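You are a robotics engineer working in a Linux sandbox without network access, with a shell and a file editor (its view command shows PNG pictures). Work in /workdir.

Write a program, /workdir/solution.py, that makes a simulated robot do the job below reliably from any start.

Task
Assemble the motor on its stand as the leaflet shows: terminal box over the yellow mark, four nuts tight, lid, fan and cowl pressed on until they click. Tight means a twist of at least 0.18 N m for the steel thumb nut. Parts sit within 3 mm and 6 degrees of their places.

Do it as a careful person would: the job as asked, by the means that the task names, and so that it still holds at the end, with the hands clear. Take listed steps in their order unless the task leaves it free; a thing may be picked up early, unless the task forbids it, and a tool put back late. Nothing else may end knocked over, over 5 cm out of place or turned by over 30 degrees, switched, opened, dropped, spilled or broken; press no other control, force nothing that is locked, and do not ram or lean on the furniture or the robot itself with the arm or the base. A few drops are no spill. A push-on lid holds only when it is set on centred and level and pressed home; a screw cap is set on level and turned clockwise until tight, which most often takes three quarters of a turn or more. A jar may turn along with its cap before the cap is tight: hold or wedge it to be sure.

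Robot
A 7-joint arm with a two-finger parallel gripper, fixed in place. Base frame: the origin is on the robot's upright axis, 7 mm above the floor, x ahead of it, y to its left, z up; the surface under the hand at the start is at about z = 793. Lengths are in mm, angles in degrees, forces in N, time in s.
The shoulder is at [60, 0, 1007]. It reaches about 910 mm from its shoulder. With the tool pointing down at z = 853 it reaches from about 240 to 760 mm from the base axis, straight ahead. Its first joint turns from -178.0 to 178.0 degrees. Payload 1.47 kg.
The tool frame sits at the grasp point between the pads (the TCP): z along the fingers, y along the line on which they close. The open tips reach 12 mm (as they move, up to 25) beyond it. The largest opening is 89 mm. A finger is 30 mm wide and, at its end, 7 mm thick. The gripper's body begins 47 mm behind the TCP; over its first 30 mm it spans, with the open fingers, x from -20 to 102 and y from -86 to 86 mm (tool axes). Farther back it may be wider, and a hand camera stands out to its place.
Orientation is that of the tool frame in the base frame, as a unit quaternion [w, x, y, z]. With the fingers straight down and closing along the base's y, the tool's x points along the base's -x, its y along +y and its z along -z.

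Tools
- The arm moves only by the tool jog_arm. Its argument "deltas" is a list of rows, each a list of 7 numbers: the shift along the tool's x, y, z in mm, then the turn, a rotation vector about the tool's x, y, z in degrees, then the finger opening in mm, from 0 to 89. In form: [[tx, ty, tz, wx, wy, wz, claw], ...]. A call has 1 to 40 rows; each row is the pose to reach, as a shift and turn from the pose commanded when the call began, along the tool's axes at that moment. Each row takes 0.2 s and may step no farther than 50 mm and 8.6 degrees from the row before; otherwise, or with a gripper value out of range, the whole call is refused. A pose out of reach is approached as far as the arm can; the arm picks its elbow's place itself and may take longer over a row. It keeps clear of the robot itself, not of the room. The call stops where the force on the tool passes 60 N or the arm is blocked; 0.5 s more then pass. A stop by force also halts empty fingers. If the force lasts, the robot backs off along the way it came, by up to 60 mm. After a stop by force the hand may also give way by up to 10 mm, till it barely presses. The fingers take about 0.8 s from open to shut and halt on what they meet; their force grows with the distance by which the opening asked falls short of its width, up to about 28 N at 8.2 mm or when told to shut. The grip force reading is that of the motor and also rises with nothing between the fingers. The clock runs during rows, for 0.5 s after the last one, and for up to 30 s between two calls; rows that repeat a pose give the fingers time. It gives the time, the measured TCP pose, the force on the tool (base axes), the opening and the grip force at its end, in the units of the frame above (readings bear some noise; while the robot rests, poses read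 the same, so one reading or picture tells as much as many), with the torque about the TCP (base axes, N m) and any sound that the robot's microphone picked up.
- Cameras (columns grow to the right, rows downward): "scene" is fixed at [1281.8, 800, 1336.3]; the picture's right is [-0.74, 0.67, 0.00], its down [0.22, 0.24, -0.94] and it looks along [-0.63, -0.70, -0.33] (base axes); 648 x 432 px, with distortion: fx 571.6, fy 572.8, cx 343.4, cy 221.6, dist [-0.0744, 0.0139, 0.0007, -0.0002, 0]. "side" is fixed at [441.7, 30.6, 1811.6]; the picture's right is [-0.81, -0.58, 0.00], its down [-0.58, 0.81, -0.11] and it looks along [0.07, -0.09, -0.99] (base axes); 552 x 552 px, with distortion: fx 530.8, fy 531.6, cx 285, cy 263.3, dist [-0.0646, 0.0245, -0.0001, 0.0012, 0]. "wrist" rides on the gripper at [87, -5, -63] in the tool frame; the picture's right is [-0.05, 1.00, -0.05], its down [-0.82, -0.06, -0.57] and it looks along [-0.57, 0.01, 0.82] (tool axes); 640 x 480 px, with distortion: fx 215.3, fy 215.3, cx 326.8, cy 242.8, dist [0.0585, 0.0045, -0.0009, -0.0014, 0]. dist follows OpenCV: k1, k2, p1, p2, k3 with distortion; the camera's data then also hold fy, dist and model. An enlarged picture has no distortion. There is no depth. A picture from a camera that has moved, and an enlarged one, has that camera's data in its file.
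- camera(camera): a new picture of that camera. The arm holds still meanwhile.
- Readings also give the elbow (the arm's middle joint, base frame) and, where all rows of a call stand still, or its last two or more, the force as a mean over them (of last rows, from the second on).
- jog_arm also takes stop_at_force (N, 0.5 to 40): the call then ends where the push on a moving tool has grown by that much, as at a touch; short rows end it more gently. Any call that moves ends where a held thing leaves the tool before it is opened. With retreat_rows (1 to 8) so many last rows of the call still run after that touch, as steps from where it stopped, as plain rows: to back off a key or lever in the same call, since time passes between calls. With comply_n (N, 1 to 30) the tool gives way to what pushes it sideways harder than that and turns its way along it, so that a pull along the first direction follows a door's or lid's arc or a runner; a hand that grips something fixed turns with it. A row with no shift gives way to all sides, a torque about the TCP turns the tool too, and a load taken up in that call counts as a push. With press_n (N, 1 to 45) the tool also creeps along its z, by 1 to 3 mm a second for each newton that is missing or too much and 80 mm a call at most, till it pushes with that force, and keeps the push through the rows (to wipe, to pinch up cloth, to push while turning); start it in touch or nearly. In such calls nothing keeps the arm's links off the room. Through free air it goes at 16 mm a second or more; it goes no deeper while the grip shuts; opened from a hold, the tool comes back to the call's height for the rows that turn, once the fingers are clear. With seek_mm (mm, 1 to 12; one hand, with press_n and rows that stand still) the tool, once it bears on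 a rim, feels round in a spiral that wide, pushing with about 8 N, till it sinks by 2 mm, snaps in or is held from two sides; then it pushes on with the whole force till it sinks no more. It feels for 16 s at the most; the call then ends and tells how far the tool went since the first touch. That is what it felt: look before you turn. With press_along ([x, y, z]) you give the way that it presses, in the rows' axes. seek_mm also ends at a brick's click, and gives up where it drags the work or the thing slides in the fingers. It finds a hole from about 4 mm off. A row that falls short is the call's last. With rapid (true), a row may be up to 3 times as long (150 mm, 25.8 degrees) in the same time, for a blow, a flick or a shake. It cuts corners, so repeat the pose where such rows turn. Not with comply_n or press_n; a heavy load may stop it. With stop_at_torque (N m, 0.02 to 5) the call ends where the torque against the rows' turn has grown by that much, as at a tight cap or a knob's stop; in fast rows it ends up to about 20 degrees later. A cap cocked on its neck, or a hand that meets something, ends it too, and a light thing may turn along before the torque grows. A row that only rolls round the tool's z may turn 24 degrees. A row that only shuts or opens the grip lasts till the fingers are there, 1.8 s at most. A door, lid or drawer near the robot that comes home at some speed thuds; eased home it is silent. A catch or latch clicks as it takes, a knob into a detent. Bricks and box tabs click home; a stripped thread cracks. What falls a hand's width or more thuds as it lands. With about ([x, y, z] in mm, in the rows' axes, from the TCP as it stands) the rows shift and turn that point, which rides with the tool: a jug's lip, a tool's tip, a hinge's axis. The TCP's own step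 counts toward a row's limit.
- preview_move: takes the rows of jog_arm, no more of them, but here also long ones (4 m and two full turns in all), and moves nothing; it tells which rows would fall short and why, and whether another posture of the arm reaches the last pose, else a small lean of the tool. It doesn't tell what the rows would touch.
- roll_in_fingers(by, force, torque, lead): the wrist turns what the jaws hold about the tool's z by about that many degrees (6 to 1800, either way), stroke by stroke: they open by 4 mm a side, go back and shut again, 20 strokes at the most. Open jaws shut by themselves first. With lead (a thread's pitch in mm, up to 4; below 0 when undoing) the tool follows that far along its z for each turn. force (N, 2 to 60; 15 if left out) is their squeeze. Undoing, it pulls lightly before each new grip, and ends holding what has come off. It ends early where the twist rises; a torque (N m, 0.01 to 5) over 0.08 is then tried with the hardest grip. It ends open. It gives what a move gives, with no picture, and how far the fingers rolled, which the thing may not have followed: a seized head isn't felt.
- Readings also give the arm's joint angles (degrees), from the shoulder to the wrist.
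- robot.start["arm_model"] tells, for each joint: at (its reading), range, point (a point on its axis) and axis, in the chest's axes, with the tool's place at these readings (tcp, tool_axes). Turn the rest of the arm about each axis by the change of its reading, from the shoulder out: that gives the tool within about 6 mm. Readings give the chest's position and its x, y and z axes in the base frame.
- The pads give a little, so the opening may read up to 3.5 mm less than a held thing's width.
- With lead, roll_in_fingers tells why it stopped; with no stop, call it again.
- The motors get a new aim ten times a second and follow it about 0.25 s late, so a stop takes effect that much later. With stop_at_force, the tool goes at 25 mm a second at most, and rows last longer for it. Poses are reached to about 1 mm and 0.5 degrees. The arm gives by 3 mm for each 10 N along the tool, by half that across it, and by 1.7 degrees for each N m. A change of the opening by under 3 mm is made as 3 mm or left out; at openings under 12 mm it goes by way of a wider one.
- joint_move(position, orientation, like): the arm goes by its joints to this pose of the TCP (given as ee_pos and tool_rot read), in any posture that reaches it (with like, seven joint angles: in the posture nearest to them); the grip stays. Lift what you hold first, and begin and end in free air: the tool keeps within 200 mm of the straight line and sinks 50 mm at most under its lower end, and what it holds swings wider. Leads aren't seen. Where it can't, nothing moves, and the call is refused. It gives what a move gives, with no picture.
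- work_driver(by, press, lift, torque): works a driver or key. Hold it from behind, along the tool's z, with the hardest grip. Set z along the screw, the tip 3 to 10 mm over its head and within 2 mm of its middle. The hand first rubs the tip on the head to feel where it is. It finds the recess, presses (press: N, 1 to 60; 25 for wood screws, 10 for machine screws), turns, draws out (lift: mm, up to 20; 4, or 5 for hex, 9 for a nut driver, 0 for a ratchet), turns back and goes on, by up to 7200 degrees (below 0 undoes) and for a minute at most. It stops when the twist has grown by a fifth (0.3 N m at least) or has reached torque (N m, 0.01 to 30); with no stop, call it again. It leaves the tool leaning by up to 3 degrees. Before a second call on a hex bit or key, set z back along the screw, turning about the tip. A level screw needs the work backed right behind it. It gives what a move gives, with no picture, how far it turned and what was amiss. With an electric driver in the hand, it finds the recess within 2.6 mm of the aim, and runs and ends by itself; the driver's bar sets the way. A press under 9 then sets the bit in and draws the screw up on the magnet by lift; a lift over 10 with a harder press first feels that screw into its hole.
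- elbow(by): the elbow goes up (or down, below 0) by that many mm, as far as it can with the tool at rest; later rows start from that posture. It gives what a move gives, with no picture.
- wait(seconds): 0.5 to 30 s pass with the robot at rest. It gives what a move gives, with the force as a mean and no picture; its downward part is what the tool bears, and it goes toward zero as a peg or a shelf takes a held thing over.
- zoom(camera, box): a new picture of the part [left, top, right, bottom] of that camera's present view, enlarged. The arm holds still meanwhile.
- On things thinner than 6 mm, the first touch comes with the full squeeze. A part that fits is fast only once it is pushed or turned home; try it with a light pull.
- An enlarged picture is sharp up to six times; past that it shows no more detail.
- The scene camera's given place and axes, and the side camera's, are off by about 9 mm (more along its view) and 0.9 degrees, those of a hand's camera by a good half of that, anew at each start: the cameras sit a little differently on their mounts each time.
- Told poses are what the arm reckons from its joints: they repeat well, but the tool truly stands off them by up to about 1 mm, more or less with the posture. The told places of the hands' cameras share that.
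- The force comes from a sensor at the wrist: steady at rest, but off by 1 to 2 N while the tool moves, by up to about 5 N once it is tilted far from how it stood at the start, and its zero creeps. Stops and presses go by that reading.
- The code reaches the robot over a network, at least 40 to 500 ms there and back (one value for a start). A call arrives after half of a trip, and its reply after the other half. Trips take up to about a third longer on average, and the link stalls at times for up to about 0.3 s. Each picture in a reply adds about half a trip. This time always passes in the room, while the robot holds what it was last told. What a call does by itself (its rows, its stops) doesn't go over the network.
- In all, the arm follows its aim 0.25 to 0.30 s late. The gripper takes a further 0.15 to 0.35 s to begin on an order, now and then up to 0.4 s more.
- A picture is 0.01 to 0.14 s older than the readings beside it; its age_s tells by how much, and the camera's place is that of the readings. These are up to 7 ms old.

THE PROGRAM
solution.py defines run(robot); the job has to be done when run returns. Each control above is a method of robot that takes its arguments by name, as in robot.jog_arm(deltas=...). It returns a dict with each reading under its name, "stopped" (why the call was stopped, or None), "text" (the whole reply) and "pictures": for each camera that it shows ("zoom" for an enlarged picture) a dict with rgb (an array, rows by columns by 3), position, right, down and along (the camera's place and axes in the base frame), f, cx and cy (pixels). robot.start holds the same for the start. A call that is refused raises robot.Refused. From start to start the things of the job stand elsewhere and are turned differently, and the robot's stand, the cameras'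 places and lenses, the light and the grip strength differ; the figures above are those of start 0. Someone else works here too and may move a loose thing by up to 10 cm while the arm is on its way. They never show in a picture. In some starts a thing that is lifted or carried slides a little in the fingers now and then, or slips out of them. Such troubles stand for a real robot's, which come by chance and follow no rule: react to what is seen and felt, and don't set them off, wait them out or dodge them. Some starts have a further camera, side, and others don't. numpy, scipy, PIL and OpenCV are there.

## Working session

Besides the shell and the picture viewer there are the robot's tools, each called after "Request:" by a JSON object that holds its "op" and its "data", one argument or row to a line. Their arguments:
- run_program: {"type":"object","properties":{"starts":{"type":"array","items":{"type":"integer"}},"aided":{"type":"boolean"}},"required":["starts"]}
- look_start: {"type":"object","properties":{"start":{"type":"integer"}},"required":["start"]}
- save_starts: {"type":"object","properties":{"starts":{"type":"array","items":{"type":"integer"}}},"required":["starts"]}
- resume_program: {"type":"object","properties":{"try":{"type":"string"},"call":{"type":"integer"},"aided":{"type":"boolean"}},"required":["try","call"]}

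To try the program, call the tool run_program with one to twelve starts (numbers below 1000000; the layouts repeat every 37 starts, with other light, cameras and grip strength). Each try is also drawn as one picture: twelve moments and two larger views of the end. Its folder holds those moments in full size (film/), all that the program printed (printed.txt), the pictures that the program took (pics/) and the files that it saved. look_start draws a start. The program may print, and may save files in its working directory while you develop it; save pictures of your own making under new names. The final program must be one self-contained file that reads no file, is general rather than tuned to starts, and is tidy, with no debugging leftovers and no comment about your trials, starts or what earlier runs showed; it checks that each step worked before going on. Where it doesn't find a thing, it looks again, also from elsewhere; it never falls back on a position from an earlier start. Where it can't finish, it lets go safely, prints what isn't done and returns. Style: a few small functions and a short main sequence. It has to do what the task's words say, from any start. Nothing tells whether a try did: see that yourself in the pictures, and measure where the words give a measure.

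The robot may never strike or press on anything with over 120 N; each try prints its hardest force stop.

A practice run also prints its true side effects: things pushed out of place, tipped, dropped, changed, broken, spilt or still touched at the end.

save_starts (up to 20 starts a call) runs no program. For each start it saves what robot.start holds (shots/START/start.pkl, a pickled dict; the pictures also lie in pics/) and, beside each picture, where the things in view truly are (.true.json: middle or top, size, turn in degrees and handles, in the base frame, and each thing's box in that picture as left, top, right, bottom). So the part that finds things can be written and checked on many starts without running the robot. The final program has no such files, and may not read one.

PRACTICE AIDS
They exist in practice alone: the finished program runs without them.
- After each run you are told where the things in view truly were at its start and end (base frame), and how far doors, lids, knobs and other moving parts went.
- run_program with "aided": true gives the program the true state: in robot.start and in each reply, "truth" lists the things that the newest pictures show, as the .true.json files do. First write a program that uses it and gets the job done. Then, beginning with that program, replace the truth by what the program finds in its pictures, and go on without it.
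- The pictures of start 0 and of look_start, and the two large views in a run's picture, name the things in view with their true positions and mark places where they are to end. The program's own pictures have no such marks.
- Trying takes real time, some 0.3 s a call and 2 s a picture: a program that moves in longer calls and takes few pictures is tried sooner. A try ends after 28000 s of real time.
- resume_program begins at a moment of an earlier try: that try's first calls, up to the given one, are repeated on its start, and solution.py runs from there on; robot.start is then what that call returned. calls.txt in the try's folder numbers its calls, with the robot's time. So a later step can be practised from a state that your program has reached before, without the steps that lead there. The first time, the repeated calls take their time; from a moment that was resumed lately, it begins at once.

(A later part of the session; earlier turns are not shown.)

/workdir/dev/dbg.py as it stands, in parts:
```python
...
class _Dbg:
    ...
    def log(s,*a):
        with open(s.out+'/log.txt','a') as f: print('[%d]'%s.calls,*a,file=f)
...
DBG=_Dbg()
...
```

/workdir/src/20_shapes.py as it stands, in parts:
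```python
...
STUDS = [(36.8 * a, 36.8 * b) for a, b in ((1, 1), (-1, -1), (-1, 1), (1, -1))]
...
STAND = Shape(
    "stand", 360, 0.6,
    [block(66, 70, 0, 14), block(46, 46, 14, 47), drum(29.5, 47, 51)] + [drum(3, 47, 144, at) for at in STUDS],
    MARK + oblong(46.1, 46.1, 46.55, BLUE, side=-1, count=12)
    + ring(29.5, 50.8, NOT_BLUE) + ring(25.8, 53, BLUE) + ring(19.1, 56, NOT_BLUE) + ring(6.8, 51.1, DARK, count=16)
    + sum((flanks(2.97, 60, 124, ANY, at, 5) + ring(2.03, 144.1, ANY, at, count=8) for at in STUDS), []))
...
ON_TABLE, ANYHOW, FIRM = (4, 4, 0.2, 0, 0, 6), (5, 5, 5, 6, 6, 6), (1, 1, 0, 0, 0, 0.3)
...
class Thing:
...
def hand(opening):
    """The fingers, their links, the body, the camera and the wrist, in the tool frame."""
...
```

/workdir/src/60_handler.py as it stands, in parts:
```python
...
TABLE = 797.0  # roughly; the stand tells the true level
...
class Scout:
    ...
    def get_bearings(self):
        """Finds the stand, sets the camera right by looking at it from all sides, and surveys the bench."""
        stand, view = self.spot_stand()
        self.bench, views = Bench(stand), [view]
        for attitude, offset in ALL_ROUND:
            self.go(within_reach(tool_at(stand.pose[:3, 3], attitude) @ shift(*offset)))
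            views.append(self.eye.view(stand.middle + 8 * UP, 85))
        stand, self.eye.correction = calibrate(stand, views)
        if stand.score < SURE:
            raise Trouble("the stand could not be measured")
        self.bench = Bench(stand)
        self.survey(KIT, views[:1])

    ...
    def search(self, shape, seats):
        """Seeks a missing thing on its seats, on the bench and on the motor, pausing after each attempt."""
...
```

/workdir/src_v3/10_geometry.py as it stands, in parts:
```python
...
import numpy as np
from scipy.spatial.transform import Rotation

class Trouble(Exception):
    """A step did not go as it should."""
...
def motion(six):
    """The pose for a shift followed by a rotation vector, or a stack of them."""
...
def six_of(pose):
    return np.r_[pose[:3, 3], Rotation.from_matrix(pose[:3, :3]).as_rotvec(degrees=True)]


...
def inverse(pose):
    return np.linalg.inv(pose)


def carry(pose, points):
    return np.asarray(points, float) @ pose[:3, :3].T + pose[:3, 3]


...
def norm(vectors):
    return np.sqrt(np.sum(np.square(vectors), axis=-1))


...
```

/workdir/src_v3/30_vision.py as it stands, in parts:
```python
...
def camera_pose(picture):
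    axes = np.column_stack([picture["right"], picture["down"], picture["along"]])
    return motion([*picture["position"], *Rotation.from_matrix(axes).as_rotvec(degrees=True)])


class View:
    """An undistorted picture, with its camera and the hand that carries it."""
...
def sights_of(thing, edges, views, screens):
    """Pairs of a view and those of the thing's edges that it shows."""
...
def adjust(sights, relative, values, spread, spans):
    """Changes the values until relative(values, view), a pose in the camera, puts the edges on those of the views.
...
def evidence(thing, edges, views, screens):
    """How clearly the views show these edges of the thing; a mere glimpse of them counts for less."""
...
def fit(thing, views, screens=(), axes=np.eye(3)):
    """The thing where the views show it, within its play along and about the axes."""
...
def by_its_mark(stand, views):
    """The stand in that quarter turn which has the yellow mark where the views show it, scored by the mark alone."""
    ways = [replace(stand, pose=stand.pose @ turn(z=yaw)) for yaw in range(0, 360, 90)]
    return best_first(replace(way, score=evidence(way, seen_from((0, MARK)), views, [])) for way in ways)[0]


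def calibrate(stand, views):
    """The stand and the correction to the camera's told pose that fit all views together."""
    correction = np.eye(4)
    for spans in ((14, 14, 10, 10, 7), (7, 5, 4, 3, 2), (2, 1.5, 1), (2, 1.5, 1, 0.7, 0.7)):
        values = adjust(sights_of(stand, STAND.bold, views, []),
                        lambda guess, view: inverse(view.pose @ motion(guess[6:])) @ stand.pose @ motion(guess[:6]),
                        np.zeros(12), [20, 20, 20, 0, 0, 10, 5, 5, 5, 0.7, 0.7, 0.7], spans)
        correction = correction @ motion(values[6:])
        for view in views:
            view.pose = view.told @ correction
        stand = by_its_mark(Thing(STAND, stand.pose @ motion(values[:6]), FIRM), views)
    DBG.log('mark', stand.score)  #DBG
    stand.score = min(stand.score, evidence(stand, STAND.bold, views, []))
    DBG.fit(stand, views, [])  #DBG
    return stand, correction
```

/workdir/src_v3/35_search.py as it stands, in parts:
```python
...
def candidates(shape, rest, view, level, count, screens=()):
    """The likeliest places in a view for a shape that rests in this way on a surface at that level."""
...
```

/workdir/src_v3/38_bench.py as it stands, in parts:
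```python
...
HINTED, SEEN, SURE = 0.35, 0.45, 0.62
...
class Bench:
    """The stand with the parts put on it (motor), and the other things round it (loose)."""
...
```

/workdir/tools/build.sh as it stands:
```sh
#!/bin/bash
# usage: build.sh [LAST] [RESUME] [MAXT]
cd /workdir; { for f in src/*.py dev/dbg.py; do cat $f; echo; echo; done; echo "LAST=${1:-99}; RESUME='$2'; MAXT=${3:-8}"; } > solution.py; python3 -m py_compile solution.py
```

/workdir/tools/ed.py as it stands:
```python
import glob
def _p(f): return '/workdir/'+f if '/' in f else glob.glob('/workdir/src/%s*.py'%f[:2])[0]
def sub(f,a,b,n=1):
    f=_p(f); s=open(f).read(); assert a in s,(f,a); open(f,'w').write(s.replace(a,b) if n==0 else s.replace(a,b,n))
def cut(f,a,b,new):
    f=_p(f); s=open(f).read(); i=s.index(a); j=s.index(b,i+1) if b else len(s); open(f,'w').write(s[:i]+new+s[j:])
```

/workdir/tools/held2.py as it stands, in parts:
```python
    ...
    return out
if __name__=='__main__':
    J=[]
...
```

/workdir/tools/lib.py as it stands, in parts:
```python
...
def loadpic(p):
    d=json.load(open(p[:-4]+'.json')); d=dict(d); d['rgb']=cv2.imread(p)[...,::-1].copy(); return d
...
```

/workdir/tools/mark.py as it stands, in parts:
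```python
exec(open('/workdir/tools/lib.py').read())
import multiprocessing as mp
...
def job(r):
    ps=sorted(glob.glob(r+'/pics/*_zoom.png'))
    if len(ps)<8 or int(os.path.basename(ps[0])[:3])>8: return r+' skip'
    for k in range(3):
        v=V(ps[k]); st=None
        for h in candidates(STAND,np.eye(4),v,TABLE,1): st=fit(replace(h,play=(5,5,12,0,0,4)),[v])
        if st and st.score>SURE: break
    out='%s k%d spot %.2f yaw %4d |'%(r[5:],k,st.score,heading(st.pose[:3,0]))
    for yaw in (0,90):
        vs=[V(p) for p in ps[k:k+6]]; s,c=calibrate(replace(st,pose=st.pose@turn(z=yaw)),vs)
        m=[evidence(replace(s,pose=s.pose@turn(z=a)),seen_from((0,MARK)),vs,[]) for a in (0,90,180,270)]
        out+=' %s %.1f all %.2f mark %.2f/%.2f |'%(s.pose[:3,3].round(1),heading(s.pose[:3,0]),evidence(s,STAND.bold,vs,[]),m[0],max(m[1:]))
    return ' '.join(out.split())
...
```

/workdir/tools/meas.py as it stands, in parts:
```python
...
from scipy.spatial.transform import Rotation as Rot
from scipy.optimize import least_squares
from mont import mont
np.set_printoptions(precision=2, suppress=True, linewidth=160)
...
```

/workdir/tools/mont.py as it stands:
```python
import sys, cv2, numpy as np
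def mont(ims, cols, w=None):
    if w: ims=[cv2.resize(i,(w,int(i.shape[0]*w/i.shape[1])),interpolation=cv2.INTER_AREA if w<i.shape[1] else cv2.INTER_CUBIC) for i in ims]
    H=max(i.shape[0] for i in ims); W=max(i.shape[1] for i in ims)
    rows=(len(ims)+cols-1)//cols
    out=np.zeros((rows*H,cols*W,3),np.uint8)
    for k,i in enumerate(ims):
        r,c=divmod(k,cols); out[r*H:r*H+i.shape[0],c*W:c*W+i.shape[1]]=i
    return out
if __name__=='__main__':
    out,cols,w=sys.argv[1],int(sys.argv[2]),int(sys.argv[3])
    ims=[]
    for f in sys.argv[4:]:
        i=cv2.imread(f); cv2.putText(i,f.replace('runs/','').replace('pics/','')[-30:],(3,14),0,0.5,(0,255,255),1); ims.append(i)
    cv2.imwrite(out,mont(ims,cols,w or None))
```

View /workdir/tmp/m.png

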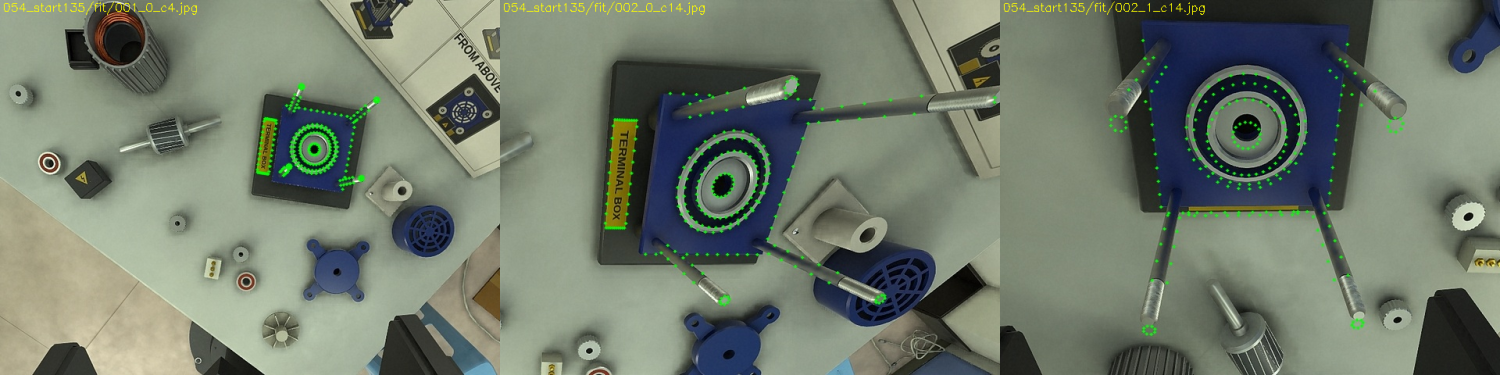

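```bash
cd /workdir && cat > tmp/e.py <<'EOF'
exec(open('/workdir/tools/ed.py').read())
cut('30','def calibrate(stand, views):',None,'''def calibrate(stand, views):
    """The stand, scored by the view that agrees least, and the correction to the camera's told pose."""
    def relative(values, view):
        return inverse(view.pose @ motion(values[6:])) @ stand.pose @ motion(values[:6])

    def misses(values):
        return np.r_[values / spread, np.ravel([
            carry(relative(values, view), corners) - carry(inverse(view.pose) @ alone.pose, corners)
            for view, alone in zip(views, singly)]) / 3]

    spread, corners = np.array([20, 20, 20, 0.001, 0.001, 10, 5, 5, 5, 0.7, 0.7, 0.7]), [(*at, 50) for at in STUDS]
    singly = [fit(replace(stand, play=(14, 14, 5, 0, 0, 2)), [view]) for view in views]
    guess, correction = least_squares(misses, np.zeros(12), loss="soft_l1", x_scale=spread).x, np.eye(4)
    for spans in ((), (5, 4, 3, 2), (2, 1.5, 1), (2, 1.5, 1, 0.7, 0.7)):
        found = adjust(sights_of(stand, STAND.bold, views, []), relative, guess, spread, spans)
        guess, correction = np.zeros(12), correction @ motion(found[6:])
        for view in views:
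            view.pose = view.told @ correction
        stand = by_its_mark(Thing(STAND, stand.pose @ motion(found[:6]), FIRM), views)
    DBG.log('mark', stand.score, 'singly', [round(s.score, 2) for s in singly], six_of(correction))  #DBG
    stand.score = min(stand.score, *(evidence(stand, STAND.bold, [view], []) for view in views))
    DBG.fit(stand, views, [])  #DBG
    return stand, correction
''')
sub('10','from scipy.spatial','from scipy.optimize import least_squares\nfrom scipy.spatial')
EOF
python3 tmp/e.py
cat > tools/cal.py <<'EOF'
exec(open('/workdir/tools/lib.py').read())
import multiprocessing as mp, time
new=calibrate
s=open('/workdir/src_v3/30_vision.py').read(); exec(s[s.index('def calibrate'):]); old=calibrate
cv2.setNumThreads(1); DBG.quiet=1; LOG=[]; DBG.log=lambda *a:LOG.append(a)
MOUNT=camera_pose(dict(position=[87,-5,-63],right=[-0.05,1,-0.05],down=[-0.82,-0.06,-0.57],along=[-0.57,0.01,0.82]))
def V(p,err=np.eye(4)):
    d=loadpic(p); v=View(d,np.eye(4),Thing(hand(89),camera_pose(d)@inverse(MOUNT))); v.told=v.told@err; v.pose=v.told.copy(); return v
def spot(v):
    for h in candidates(STAND,np.eye(4),v,TABLE,1): return fit(replace(h,play=(5,5,12,0,0,4)),[v])
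def job(r):
    ps=sorted(glob.glob(r+'/pics/*_zoom.png'),key=lambda p:int(os.path.basename(p).split('_')[0]))
    if len(ps)<8 or int(os.path.basename(ps[0])[:3])>8: return r+' skip'
    for k in range(3):
        st=spot(V(ps[k]))
        if st and st.score>SURE: break
    vs=[V(p) for p in ps[k:k+6]]; a,ca=old(st,vs); ea=min(evidence(a,STAND.bold,[v],[]) for v in vs)
    vs=[V(p) for p in ps[k:k+6]]; t=time.time(); b,cb=new(st,vs); t=time.time()-t
    out='%s old %.2f new %.2f d%.1f c%.0f,%.1f sg%.2f|'%(r[5:].replace('start',''),ea,b.score,norm((a.pose-b.pose)[:3,3]),norm(six_of(cb)[:3]),norm(six_of(cb)[3:]),min(LOG[-1][3]))
    rng=np.random.default_rng(int(r.split('start')[1]))
    for _ in range(int(os.environ.get('N',2))):
        err=cb@motion(rng.normal(size=6)*[7,7,9,.8,.8,.8])
        vs=[V(p,err) for p in ps[k:k+6]]; st=spot(vs[0]); c,cc=new(st,vs)
        out+=' %.2f %.2f d%.1f'%(st.score,c.score,norm((c.pose-b.pose)[:3,3]))
    return out
if __name__=='__main__':
    for o in mp.Pool(2).imap(job,sys.argv[1:]): print(o,flush=True)
EOF
time timeout 570 python3 tools/cal.py runs/054_* runs/053_*
```

```text
054_135 old 0.17 new 1.13 d2.8 c10,0.6 sg1.12| 1.00 1.13 d0.0 1.08 1.13 d0.0
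053_124 old 1.02 new 1.02 d0.1 c3,0.5 sg1.01| 1.02 1.01 d0.1 1.01 1.00 d0.1
053_125 old 0.97 new 0.96 d0.0 c7,0.5 sg0.99| 1.01 0.96 d0.0 0.94 0.97 d0.1
053_126 old 1.10 new 1.11 d0.0 c5,0.4 sg1.07| 1.06 1.11 d0.0 1.05 1.10 d0.0
053_127 old 1.03 new 1.03 d0.0 c4,0.9 sg0.96| 0.99 1.03 d0.0 0.99 1.03 d0.0
053_128 old 1.05 new 1.05 d0.0 c12,0.6 sg1.02| 1.09 1.04 d0.0 1.08 1.05 d0.0
053_129 old 1.03 new 1.03 d0.1 c10,0.6 sg1.01| 1.11 1.03 d0.1 1.08 1.04 d0.0
053_130 old 1.09 new 1.09 d0.0 c3,0.5 sg1.02| 1.15 1.09 d0.0 1.12 1.09 d0.0
053_131 old 1.03 new 1.04 d0.0 c10,0.3 sg1.00| 0.94 1.03 d0.1 1.04 1.04 d0.0
053_132 old 0.98 new 0.98 d0.0 c10,0.6 sg1.02| 1.05 0.98 d0.1 0.98 0.99 d0.0
053_133 old 1.09 new 1.06 d0.5 c2,0.3 sg1.04| 1.00 1.04 d0.1 1.01 1.09 d0.5
053_134 old 1.08 new 1.08 d0.2 c5,0.2 sg1.09| 1.13 1.09 d0.1 1.06 1.08 d0.1
053_135 old 0.04 new 1.13 d5.5 c10,0.6 sg1.13| 1.00 1.13 d0.0 1.08 1.12 d0.0
real	2m46.499s
user	4m39.817s
sys	0m7.058s
```

```bash
cd /workdir && cat > tmp/e.py <<'EOF'
exec(open('/workdir/tools/ed.py').read())
sub('60','''        stand, self.eye.correction = calibrate(stand, views)
        if stand.score < SURE:
            raise Trouble("the stand could not be measured")
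        self.bench = Bench(stand)
''','''        stand, correction = calibrate(stand, views)
        if stand.score < SURE * self.plain_enough / SEEN:
            raise Trouble("the stand could not be measured")
        self.bench, self.eye.correction = Bench(stand), correction
''')
EOF
python3 tmp/e.py; N=1 timeout 578 python3 tools/cal.py runs/04[579]_* runs/05[02]_* | sed -e 's/old //; s/new //' | paste - - 
```

```text
045_21 1.11 1.11 d0.0 c9,0.4 sg1.08| 1.02 1.11 d0.0	045_22 1.01 1.01 d0.0 c4,0.6 sg1.06| 1.06 1.01 d0.0
045_27 1.05 1.05 d0.0 c3,0.6 sg1.02| 1.07 1.05 d0.0	045_32 0.86 0.86 d0.2 c12,0.3 sg0.91| 0.98 0.86 d0.0
045_35 0.97 0.97 d0.0 c7,0.2 sg1.00| 0.95 0.97 d0.0	045_36 1.03 1.02 d0.0 c9,0.8 sg0.99| 1.11 1.02 d0.0
045_7 1.07 1.07 d0.0 c4,0.4 sg1.09| 1.09 1.08 d0.1	045_8 1.10 1.11 d0.0 c4,0.4 sg1.11| 1.01 1.10 d0.0
047_37 1.07 1.07 d0.0 c3,0.4 sg1.03| 1.07 1.07 d0.1	047_38 0.83 0.83 d0.1 c16,0.4 sg0.83| 0.86 0.83 d0.0
047_39 0.87 0.87 d0.0 c7,0.7 sg0.82| 0.85 0.86 d0.0	047_41 0.96 0.96 d0.1 c4,0.3 sg0.94| 1.09 0.96 d0.1
047_42 0.99 0.99 d0.0 c5,0.2 sg0.99| 0.94 0.99 d0.0	047_43 0.97 0.96 d0.3 c5,0.7 sg0.96| 0.87 0.97 d0.3
047_44 1.15 1.15 d0.0 c5,0.4 sg1.06| 1.15 1.15 d0.0	047_49 1.06 1.05 d0.0 c8,0.4 sg1.07| 1.05 1.05 d0.0
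047_53 1.01 1.01 d0.0 c6,0.7 sg0.96| 1.02 1.01 d0.0	047_57 1.04 1.04 d0.0 c3,0.6 sg1.04| 1.06 1.04 d0.0
047_66 1.07 1.06 d0.0 c12,0.2 sg1.09| 0.95 1.07 d0.0	047_73 1.08 1.08 d0.0 c2,0.5 sg1.09| 1.15 1.08 d0.0
049_45 0.98 0.97 d0.3 c4,0.4 sg1.05| 1.05 0.97 d0.1	049_46 0.95 0.94 d0.6 c6,0.6 sg0.85| 0.98 0.93 d0.0
049_47 1.03 1.03 d0.0 c3,0.5 sg1.01| 1.00 1.03 d0.0	049_48 0.98 0.98 d0.0 c4,0.8 sg0.95| 1.01 0.98 d0.1
049_50 1.11 1.11 d0.1 c4,0.5 sg1.10| 1.02 1.11 d0.0	049_52 1.12 1.12 d0.0 c4,0.3 sg1.12| 1.16 1.12 d0.0
049_54 1.07 1.07 d0.3 c12,0.4 sg1.03| 1.00 1.07 d0.1	049_61 1.09 1.09 d0.0 c15,0.6 sg1.00| 1.04 1.09 d0.0
049_62 1.03 1.03 d0.0 c4,0.6 sg1.02| 1.02 1.03 d0.0	049_63 1.11 1.11 d0.0 c2,0.5 sg1.10| 1.09 1.11 d0.0
049_75 0.88 0.87 d0.0 c11,0.7 sg0.84| 1.01 0.88 d0.0	049_76 0.81 0.81 d0.1 c6,0.3 sg0.86| 0.83 0.81 d0.0
050_100 1.11 1.11 d0.0 c11,0.6 sg1.07| 1.06 1.11 d0.0	050_101 1.00 1.00 d0.0 c12,0.2 sg0.99| 1.10 1.01 d0.0
050_102 1.07 1.07 d0.0 c5,0.8 sg1.02| 1.08 1.07 d0.0	050_103 1.02 1.02 d0.1 c5,0.2 sg1.00| 0.95 1.01 d0.0
050_104 0.89 0.91 d0.0 c5,0.4 sg0.93| 0.95 0.91 d0.0	050_105 0.93 0.93 d0.0 c6,0.5 sg0.88| 1.00 0.93 d0.0
050_106 0.94 0.93 d0.0 c8,0.2 sg0.93| 1.11 0.94 d0.0	050_107 1.00 1.01 d0.0 c10,0.5 sg1.03| 1.01 1.00 d0.0
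050_108 1.03 1.03 d0.0 c10,0.5 sg0.97| 1.03 1.03 d0.0	050_109 0.93 0.94 d0.0 c4,0.5 sg0.94| 1.03 0.94 d0.0
050_110 1.02 1.01 d0.0 c3,0.4 sg0.99| 1.05 1.02 d0.1	050_111 0.75 0.76 d0.1 c10,1.1 sg0.65| 0.68 0.74 d0.1
052_112 1.03 1.03 d0.0 c3,0.8 sg0.94| 1.10 1.03 d0.0	052_113 0.96 0.96 d0.1 c6,0.3 sg0.98| 0.93 0.96 d0.1
052_114 1.03 1.02 d0.2 c9,0.7 sg0.94| 1.02 1.04 d0.1	052_115 1.04 1.03 d0.0 c3,0.6 sg1.05| 1.15 1.04 d0.0
052_116 1.02 1.03 d0.0 c11,0.4 sg1.04| 0.99 1.03 d0.0	052_117 1.12 1.12 d0.0 c3,0.5 sg1.11| 1.07 1.12 d0.0
052_118 1.01 1.02 d0.0 c5,0.4 sg0.93| 1.02 1.02 d0.1	052_119 1.15 1.13 d0.0 c4,0.6 sg1.12| 1.15 1.13 d0.0
052_120 1.05 1.05 d0.0 c4,0.7 sg0.94| 0.99 1.05 d0.0	052_121 0.98 0.98 d0.1 c13,0.2 sg0.97| 0.90 0.98 d0.1
052_122 0.90 0.90 d0.1 c11,0.7 sg0.94| 1.03 0.91 d0.0	052_123 1.08 1.08 d0.0 c3,0.7 sg1.01| 1.06 1.08 d0.0
```

View /workdir/runs/053_start124/film.png

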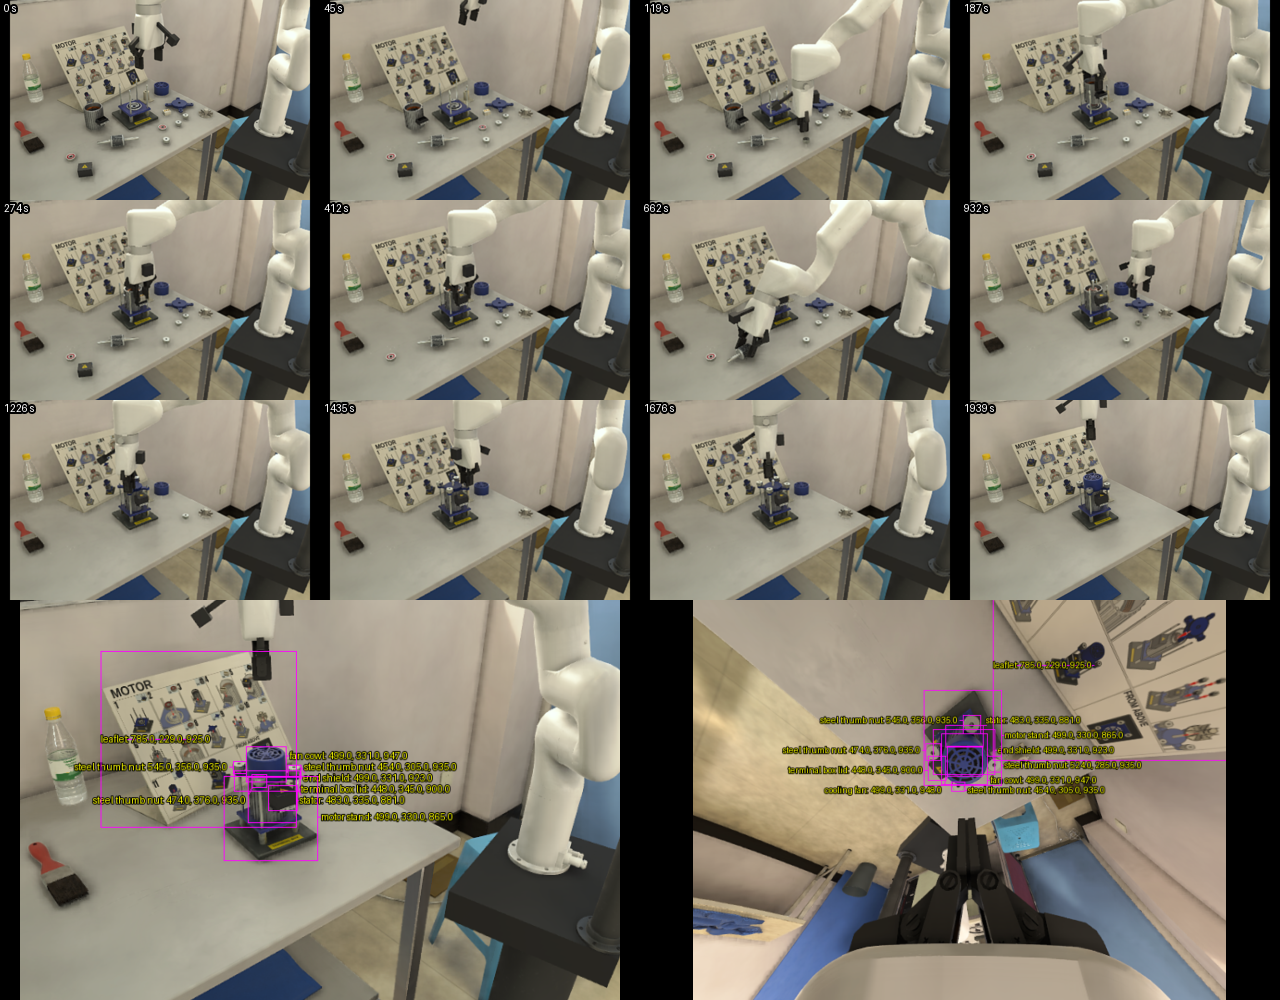

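```bash
cd /workdir && for s in 124 125 133; do echo == $s; awk '{printf "%s%s", ($4=="jog_arm"?"j":$4=="zoom"?"Z":"M"), (NR%50==0?" ["NR"]\n":"")}' runs/053_start$s/calls.txt | head -13; echo; done
```

```text
== 124
MjMZjZjZjZjZjZjjZjZjZjZjZjZjZjZjZjZjZjZjZjZjjjZjjZ [50]
ZjjjjZjZjZjZjZjZjjjZjjZZjjjjZjZjZjZjMjZjZjZjZjZjjj [100]
ZjjZZjjjjjjjjjjZjZjZjZjZjZjjjZjjjjjjZjZjZjZjjjZjjZ [150]
ZjjjjjjjjjjjjjjjjZjZjjjjjjjjjZjZjZjZjZjZjjjZjjZZjj [200]
jjjjjjjjjjjjjjjjjjjjjjjjjjjjjjjZZjjjjjjjjjjjjjjjjj [250]
jjjjjjjjjjjjjjjjjjjjjjZjZjZjZjjjZjjjZZjjjjjjjjjjjj [300]
jjjjjjjjjjjjjjZjZjZjZjMjZjjjZjjZZjjjjZjZjZjZjZjZjj [350]
jZjjjjjjZjZjZjZjjjZjjZZjjjjZjZjjjjjjZjZjZjZjZjZjjj [400]
ZjjZZjjjjZjZjZjZjZjMjZjjjZjjZZjjjjjjjjjjjjjjjjjjjj [450]
jjjjjjjjjjjjjjZjZjZjZjZjjjZjjZZjjjjjjjjjjjjjjjjjjj [500]
jjjjjjjjjjjjjjjZjZjZjZjZjjjZjjjZZjjjjjjjjjjjjjjjjj [550]
jjjjjjjjjjjjjjjjjZjZjZjZjMjZjjjZjjZZjjjjjjjjjjjjjj [600]
jjjjjjjjjjjjjjjjjjjjZjjjjjjjjjjjjjjjjjjjjjZjjjjjjj [650]

== 125
MjMZjZjZjZjZjZjjZjZjZjZjZjZjZjZjZjZjZjZjZjZjjjjZjZ [50]
jZjZjjjZjjjjjjZjZjZjZjjjZjjZZjjjjZjZjZjZjZjZjZjjjZ [100]
jjZZjjjjZjMjZjZjZjZjZjZjZjMjZjjjZjjZZjjjjjjjjjjZjZ [150]
jZjZjZjZjjjZjjZZjjjjjjjjjjjjjjjjZjZjjjjjjjjjZjZjZj [200]
ZjZjZjjjZjjjjjjZjZjZjMjZjjjZjjZZjjjjZjZjZjZjMjZjjj [250]
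ZjjZZjjjjZjZjZjZjZjZjjjZjjZZjjjjjjjZjZjjjjjjjjjjjj [300]
ZjZjZjZjZjZjjjZjjZZjjjjjjZjZjZjZjZjZjjjZjjZZjjjjjj [350]
jjjjjjjjjjjjjjjjjjjjjjjjjjjjZjZjZjZjMjZjjjZjjZZjjj [400]
jjjjjjjjjjjjjjjjjjjjjjjjjjjjjjjZjZjZjZjZjjjZjjZZjj [450]
jjjjjjjjjjjjjjjjjjjjjjjjjjjjjjjjZjZjZjZjZjjjZjjZZj [500]
jjjjjjjjjjjjjjjjjjjjjjjjjjjjjjjjjZjjjjjjjjjjjjjjjj [550]
jjjjjZjjjjjjjjjjjjjjjjjjjjjjjjjjZjjjjjjjjjjjjjjjjj [600]
jjZjjjjjjjjjjjjjjjjjjjjZjjjjjjjZjjjjjjjjjjjjjjjjjj [650]

== 133
MjMZjZjZjZjZjZjjZjZjZjZjZjZjZjZjZjZjZjZjZjZjjjZjjj [50]
jjjZjZjZjZjjjZjjZZjjjjZjZjZjZjZjZjjjZjjjjjjZjZjZjZ [100]
jjjZjjZZjjjjZjMjZjZjZjZjZjZjZjZjjjZjjjjjjZjZjZjZjj [150]
jZjjZZjjjjZjMjZjZjZjZjZjjjZjjZZjjjjZjZjjjjjjjjjjjZ [200]
jZjZjZjZjZjjjZjjZZjjjjZjZjZjZjZjjjZjjZZjjjjZjZjZjZ [250]
jZjZjjjZjjZZjjjjZjZjjjjjjjjjjjZjZjZjZjZjMjZjjjZjjZ [300]
ZjjjjZjZjZjZjZjZjjjZjjZZjjjjjjjjjjjjjjjjjjjjjjjjjj [350]
jjjjjjjjZjZjZjZjZjjjZjjZZjjjjjjjjjjjjjjjjjjjjjjjjj [400]
jjjjjjjjjjjjjjjjjjjZjZjZjZjZjjjZjjZZjjjjjjjjjjjjjj [450]
jjjjjjjjjjjjjjjjjjjZZjjjjjjjjjjjjjjjjjjjjjjjjjjjjj [500]
jjjjjjjjjjjjjjjjjjjjjjjjjjjjjZjZjZjZjZjjjZjjZZjjjj [550]
jjjjjjjjjjjjjjjjjjjjjjjjjjjjjZZjjjjjjjjjjjjjjjjjjj [600]
jjjjjjjjjjjjjjjjjjjjZjZjZjMjZjjjZjjZZjjjjjjjjjjjjj [650]
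```

```bash
cd /workdir && cat > tools/pz.py <<'EOF'
import sys,glob,os
r=sys.argv[1]; want=[int(x) for x in sys.argv[2:]]
C=[int(l.split()[0]) for l in open('/workdir/runs/%s/calls.txt'%r) if ' zoom' in l]
P=sorted(glob.glob('/workdir/runs/%s/pics/*_zoom.png'%r),key=lambda p:int(os.path.basename(p).split('_')[0]))
print(' '.join(p for c,p in zip(C,P) if any(a<=c<=b for a,b in zip(want[::2],want[1::2]))))
EOF
python3 tools/mont.py tmp/m.png 4 400 $(python3 tools/pz.py 053_start124 188 236 282 290) $(python3 tools/pz.py 053_start133 431 475 544 582)
```

```text
(no output)
```

View /workdir/tmp/m.png

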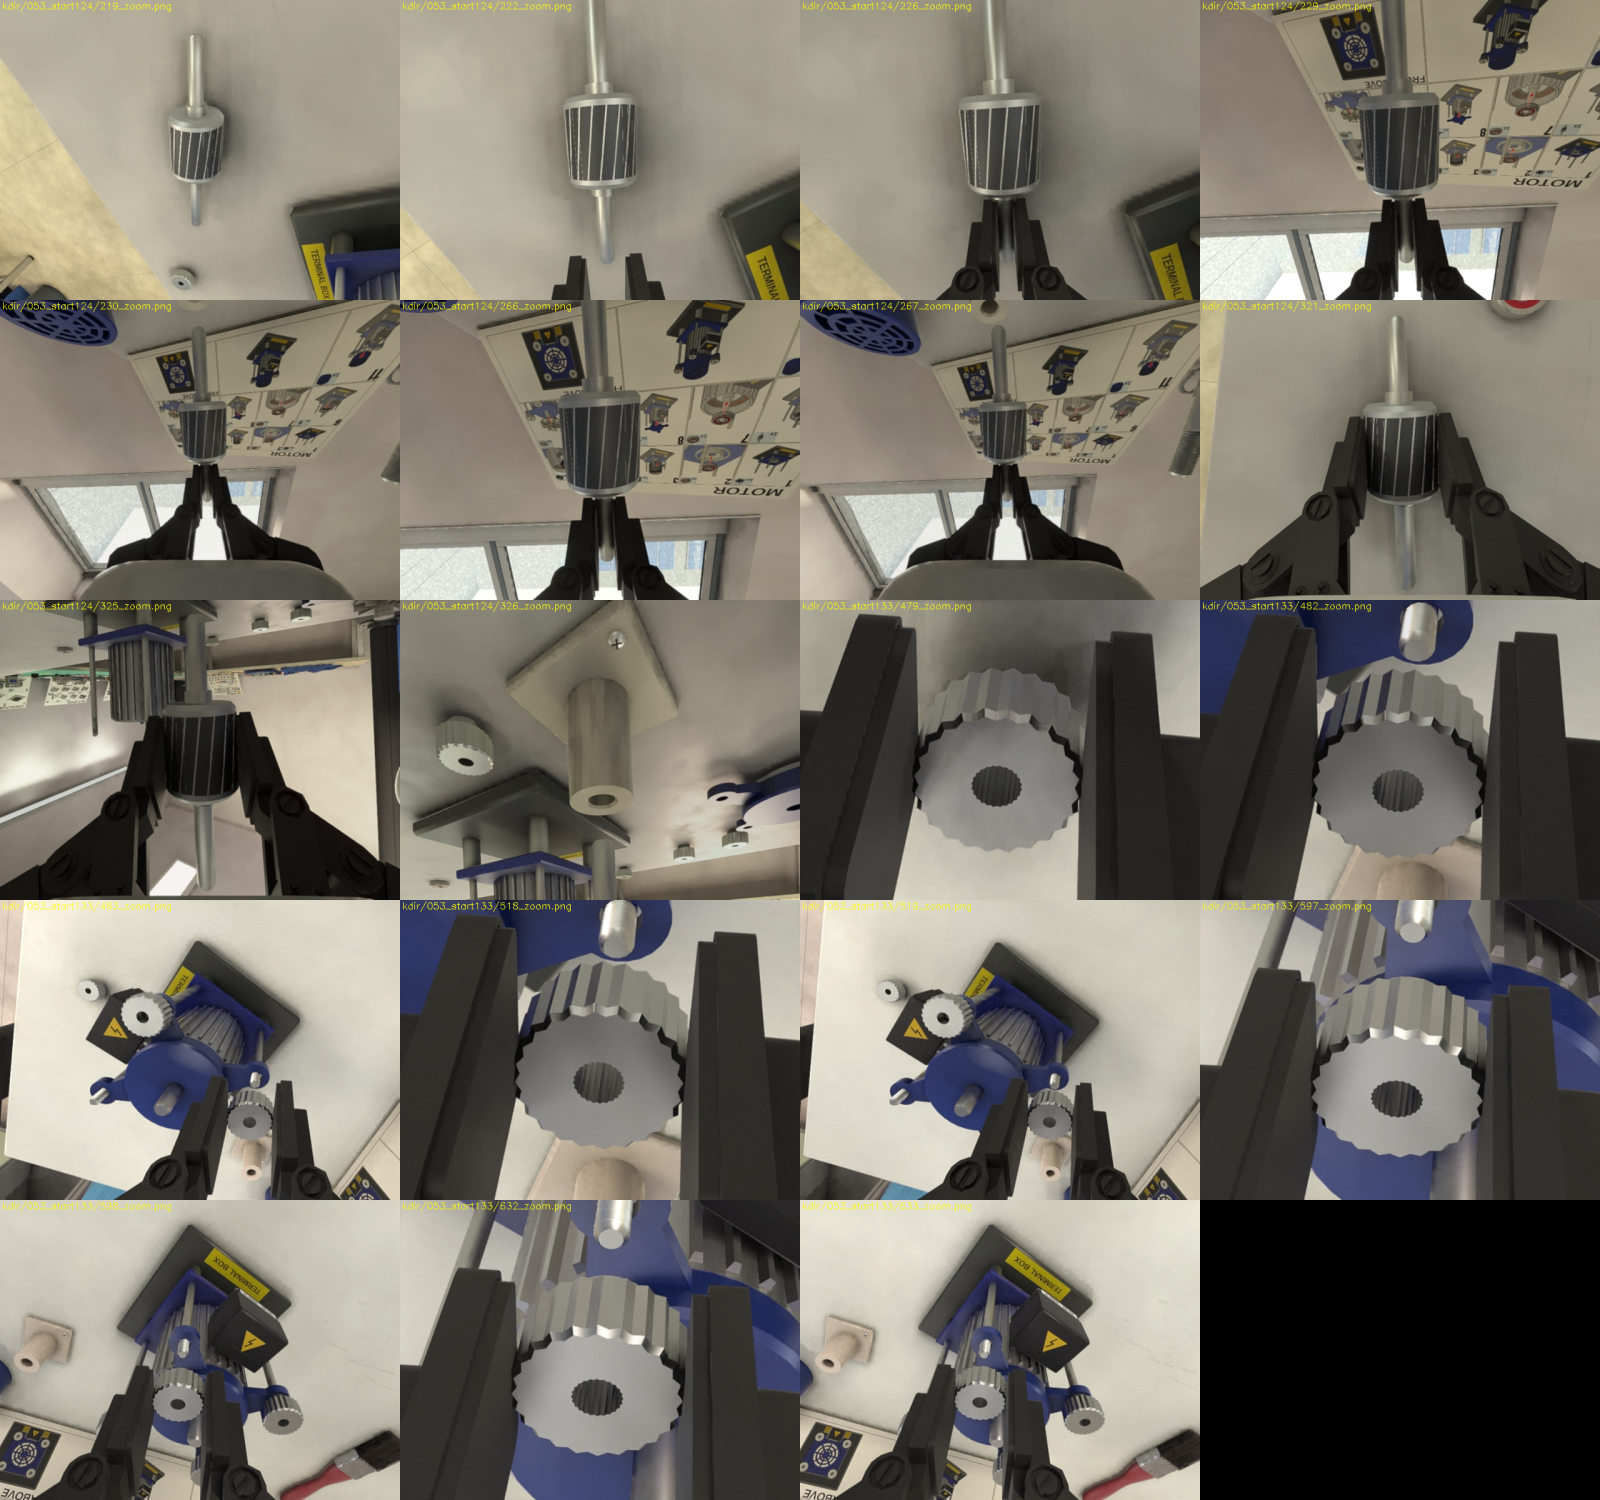

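```bash
cd /workdir && tools/build.sh 13 "" 8 && cat > tools/gaps.py <<'EOF'
import sys,glob,re,collections
D=collections.defaultdict(list)
for f in sys.argv[1:]:
    pl=None; cur=None
    for l in open(f+'/log.txt'):
        m=re.search(r'PLAN seat on (.*) w ([\d.]+) tilt (-?\d+)',l)
        if m: pl=m[1]; tag=m[2]+'/'+m[3]; cur=None
        m=re.search(r'\] gap (-?[\d.]+)',l)
        if m:
            if cur is None: cur=[f[5:].replace('start','')+':'+tag]; D[pl].append(cur)
            cur.append(float(m[1]))
for k,v in D.items():
    last=sorted(c[-1] for c in v); print(k,len(v),'last gap',last[:3],last[len(last)//2],last[-8:],'pokes',sorted(collections.Counter(len(c)-1 for c in v).items()))
    for c in v:
        if len(c)>4: print('    ',*c[:18])
EOF
python3 tools/gaps.py runs/04[5679]_* runs/05[12]_* | cut -c1-220
```

```text
stand ball bearing 57 last gap [-0.6, -0.5, 0.2] 2.2 [2.8, 2.8, 2.9, 3.0, 3.1, 3.1, 3.3, 3.6] pokes [(1, 57)]
stand stator 57 last gap [-2.4, -2.1, -1.7] -0.5 [0.0, -0.0, 0.0, 0.1, 0.1, 0.3, 0.4, 0.7] pokes [(1, 55), (17, 2)]
     047_41:70.8/0 3.6 3.7 3.9 4.0 3.9 3.8 4.1 4.0 4.4 4.9 4.1 4.2 4.0 4.8 4.7 4.5 -0.0
     051_106:70.8/0 3.6 3.6 4.1 3.4 4.3 4.4 3.9 4.7 4.1 3.8 4.1 5.5 5.4 4.8 4.7 5.5 0.7
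stator terminal board 56 last gap [-0.5, -0.3, -0.2] 0.6 [1.4, 1.7, 1.8, 1.8, 1.9, 2.0, 2.0, 2.0] pokes [(1, 40), (2, 6), (5, 5), (7, 3), (11, 1), (17, 1)]
     045_27:28/0 5.5 5.1 5.9 5.4 0.5
     045_32:28/0 5.6 6.2 6.2 6.8 0.5
     049_47:28/0 5.7 5.5 6.1 6.2 0.3
     049_52:28/0 5.7 5.2 7.3 5.6 5.1 6.5 0.1
     049_54:28/0 5.7 5.4 6.2 5.9 5.4 6.3 0.2
     049_62:28/0 5.4 5.4 5.7 6.1 0.3
     051_106:28/0 5.1 5.3 5.3 5.3 -0.5
     052_119:28/0 7.8 7.9 7.8 7.8 7.3 7.7 7.5 7.4 7.4 7.5 7.5 7.4 7.3 7.4 7.5 5.2 0.5
     052_122:28/0 5.8 5.6 7.1 5.6 7.2 6.8 -0.0
     052_123:28/0 7.6 7.5 7.5 7.4 6.0 7.3 7.1 7.3 7.3 7.4 0.4
stator terminal box lid 56 last gap [-0.8, -0.7, -0.3] 0.8 [1.6, 1.6, 1.8, 2.0, 2.0, 2.1, 2.1, 2.2] pokes [(1, 23), (2, 3), (3, 1), (4, 2), (5, 6), (6, 1), (7, 11), (10, 1), (11, 4), (15, 2), (16, 1), (26, 1)]
     045_32:40.3/-10 33.2 5.0 5.3 5.2 1.1
     045_35:40.3/0 5.3 5.1 5.9 4.8 5.2 5.5 0.9
     045_36:40.3/0 33.6 33.9 33.8 4.4 6.4 5.1 6.2 6.8 6.8 1.3
     045_7:40.3/0 4.4 3.8 4.9 5.3 0.6
     045_8:40.3/0 4.6 4.7 5.5 4.4 5.3 5.1 0.8
     046_15:40.3/0 2.4 2.6 2.3 2.5 2.2
     046_18:40.3/0 5.2 5.2 5.7 4.9 0.4
     046_19:40.3/0 5.6 5.4 5.9 1.4
     046_28:40.3/0 4.0 3.7 4.8 4.4 3.7 4.8 4.0 5.1 5.8 4.6 4.9 4.7 5.0 5.9 4.5 0.3
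     046_34:40.3/0 4.5 4.4 5.2 3.4 4.5 4.7 0.5
     047_39:40.3/0 4.6 4.1 5.0 0.9
     047_43:40.3/0 4.6 4.2 4.8 5.9 0.3
     047_49:40.3/0 33.2 4.8 5.4 5.5 4.8 6.0 4.5 5.5 5.6 6.4 0.8
     047_53:40.3/0 4.7 4.0 5.1 4.7 4.4 4.7 0.6
     047_66:40.3/0 4.9 4.8 5.5 4.5 4.9 5.2 0.7
     049_45:40.3/0 31.9 31.7 31.8 31.9 32.0 31.7 31.8 31.6 32.1 3.0 4.0 3.7 3.9 4.3 -0.7
     049_47:40.3/0 31.9 32.3 32.0 32.0 3.5 4.7 3.5 4.6 4.8 5.8 -0.3
     049_48:40.3/0 5.3 5.0 5.4 4.2 5.5 5.2 0.8
     049_50:40.3/0 3.8 4.0 4.8 4.3 5.0 5.0 0.3
     049_54:40.3/0 4.3 4.4 4.8 4.2 4.9 4.7 4.0 4.6 6.0 3.8 4.3 4.7 4.5 4.6 -0.1
     049_61:40.3/0 4.6 4.2 4.6 6.0 0.3
     049_62:40.3/0 33.1 5.1 5.4 5.2 4.7 5.7 0.7
     049_75:40.3/0 2.4 2.5 2.3 2.3 2.5 2.1
     049_76:40.3/0 4.6 4.6 5.3 3.3 5.1 4.9 0.5
     051_106:40.3/-10 33.3 4.9 5.0 5.8 4.1 5.8 4.5 6.4 5.7 5.7 0.7
     051_109:40.3/0 4.5 4.5 5.0 4.5 5.0 4.8 0.6
     052_116:40.3/0 4.0 4.0 5.0 4.3 4.9 4.8 0.6
     052_121:40.3/0 33.0 32.7 32.6 32.8 4.2 4.7 4.6 5.8 4.8 5.1 0.4
     052_122:40.3/0 33.1 33.0 33.0 4.8 5.2 5.5 5.4 5.4 6.1 4.2 5.5 5.1 5.7 5.0 4.4 5.4 32.8
rotor holder rotor 57 last gap [-3.3, -2.6, -2.5] 0.6 [2.0, 2.3, 2.7, 2.8, 3.2, 4.6, 38.9, 39.9] pokes [(1, 45), (2, 2), (3, 1), (5, 3), (7, 1), (10, 1), (16, 1), (26, 1), (32, 2)]
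     045_22:37/-75 2.7 2.5 2.7 2.6 2.5 2.5 2.4 2.6 2.7 2.5 2.7 2.5 2.6 2.5 2.9 2.4 2.4
     046_23:37/-65 39.0 39.0 39.0 38.9 39.1 39.0 39.1 39.1 39.0 38.8 39.1 39.0 39.1 38.8 39.0 38.9
     047_41:37/-65 35.6 35.5 35.7 35.4 35.7 35.7 35.5 35.7 35.5 -1.6
     047_43:37/-65 38.6 38.6 38.4 38.8 1.4
     049_45:37/-55 35.5 35.6 35.4 35.5 -2.5
     049_52:37/-65 39.7 39.8 39.9 39.5 39.7 39.6 39.9 39.8 39.6 39.7 39.6 39.6 39.6 39.6 39.6 39.7 39.7
     052_113:37/55 37.7 37.9 37.8 38.0 0.0
     052_118:37/-55 38.2 38.3 38.3 38.0 38.4 38.2 38.3 38.5 38.3 38.2 38.3 38.4 38.4 38.2 38.3 38.3 38.3
     052_122:9.6/75 37.0 37.1 37.0 36.8 36.8 36.8 -0.5
rotor ball bearing 51 last gap [-1.4, -1.2, -1.2] 0.9 [40.7, 40.8, 40.8, 40.8, 40.9, 41.3, 41.4, 42.3] pokes [(1, 51)]
stand end shield 51 last gap [-1.6, -1.2, -1.2] -0.3 [1.1, 1.1, 1.1, 1.2, 1.5, 1.7, 1.7, 2.0] pokes [(1, 43), (2, 5), (4, 1), (5, 2)]
     047_37:66/0 12.9 12.0 12.8 -1.2
     052_114:66/0 13.5 12.7 12.9 13.2 -0.9
     052_123:66/0 2.6 2.3 2.5 2.5 1.5
stand thumb nut 201 last gap [-1.8, -1.5, -1.1] 0.1 [1.1, 1.2, 1.4, 1.7, 1.9, 1.9, 2.0, 2.2] pokes [(1, 196), (2, 4), (4, 1)]
     052_113:23.7/0 3.6 3.2 3.0 0.4
end shield cooling fan 48 last gap [-1.4, -0.9, -0.5] 0.8 [1.8, 2.1, 2.3, 2.3, 2.5, 4.5, 7.8, 11.9] pokes [(1, 48)]
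end shield fan cowl 48 last gap [-2.0, -0.4, -0.4] 0.8 [1.1, 1.2, 1.3, 1.3, 1.4, 1.4, 1.4, 1.4] pokes [(1, 47), (2, 1)]
stand rotor 54 last gap [-1.8, -1.6, -1.3] 0.2 [1.0, 1.1, 1.1, 1.2, 1.4, 1.5, 2.4, 2.8] pokes [(1, 52), (17, 2)]
     047_66:9.6/0 43.5 43.4 43.6 6.1 5.7 5.9 6.0 6.1 6.0 6.1 6.3 6.3 5.9 5.9 6.1 6.2 1.5
     049_61:9.6/0 42.6 6.2 6.4 6.2 6.5 6.6 6.7 6.5 6.4 6.8 6.9 6.8 6.6 7.0 7.1 6.9 2.4
```

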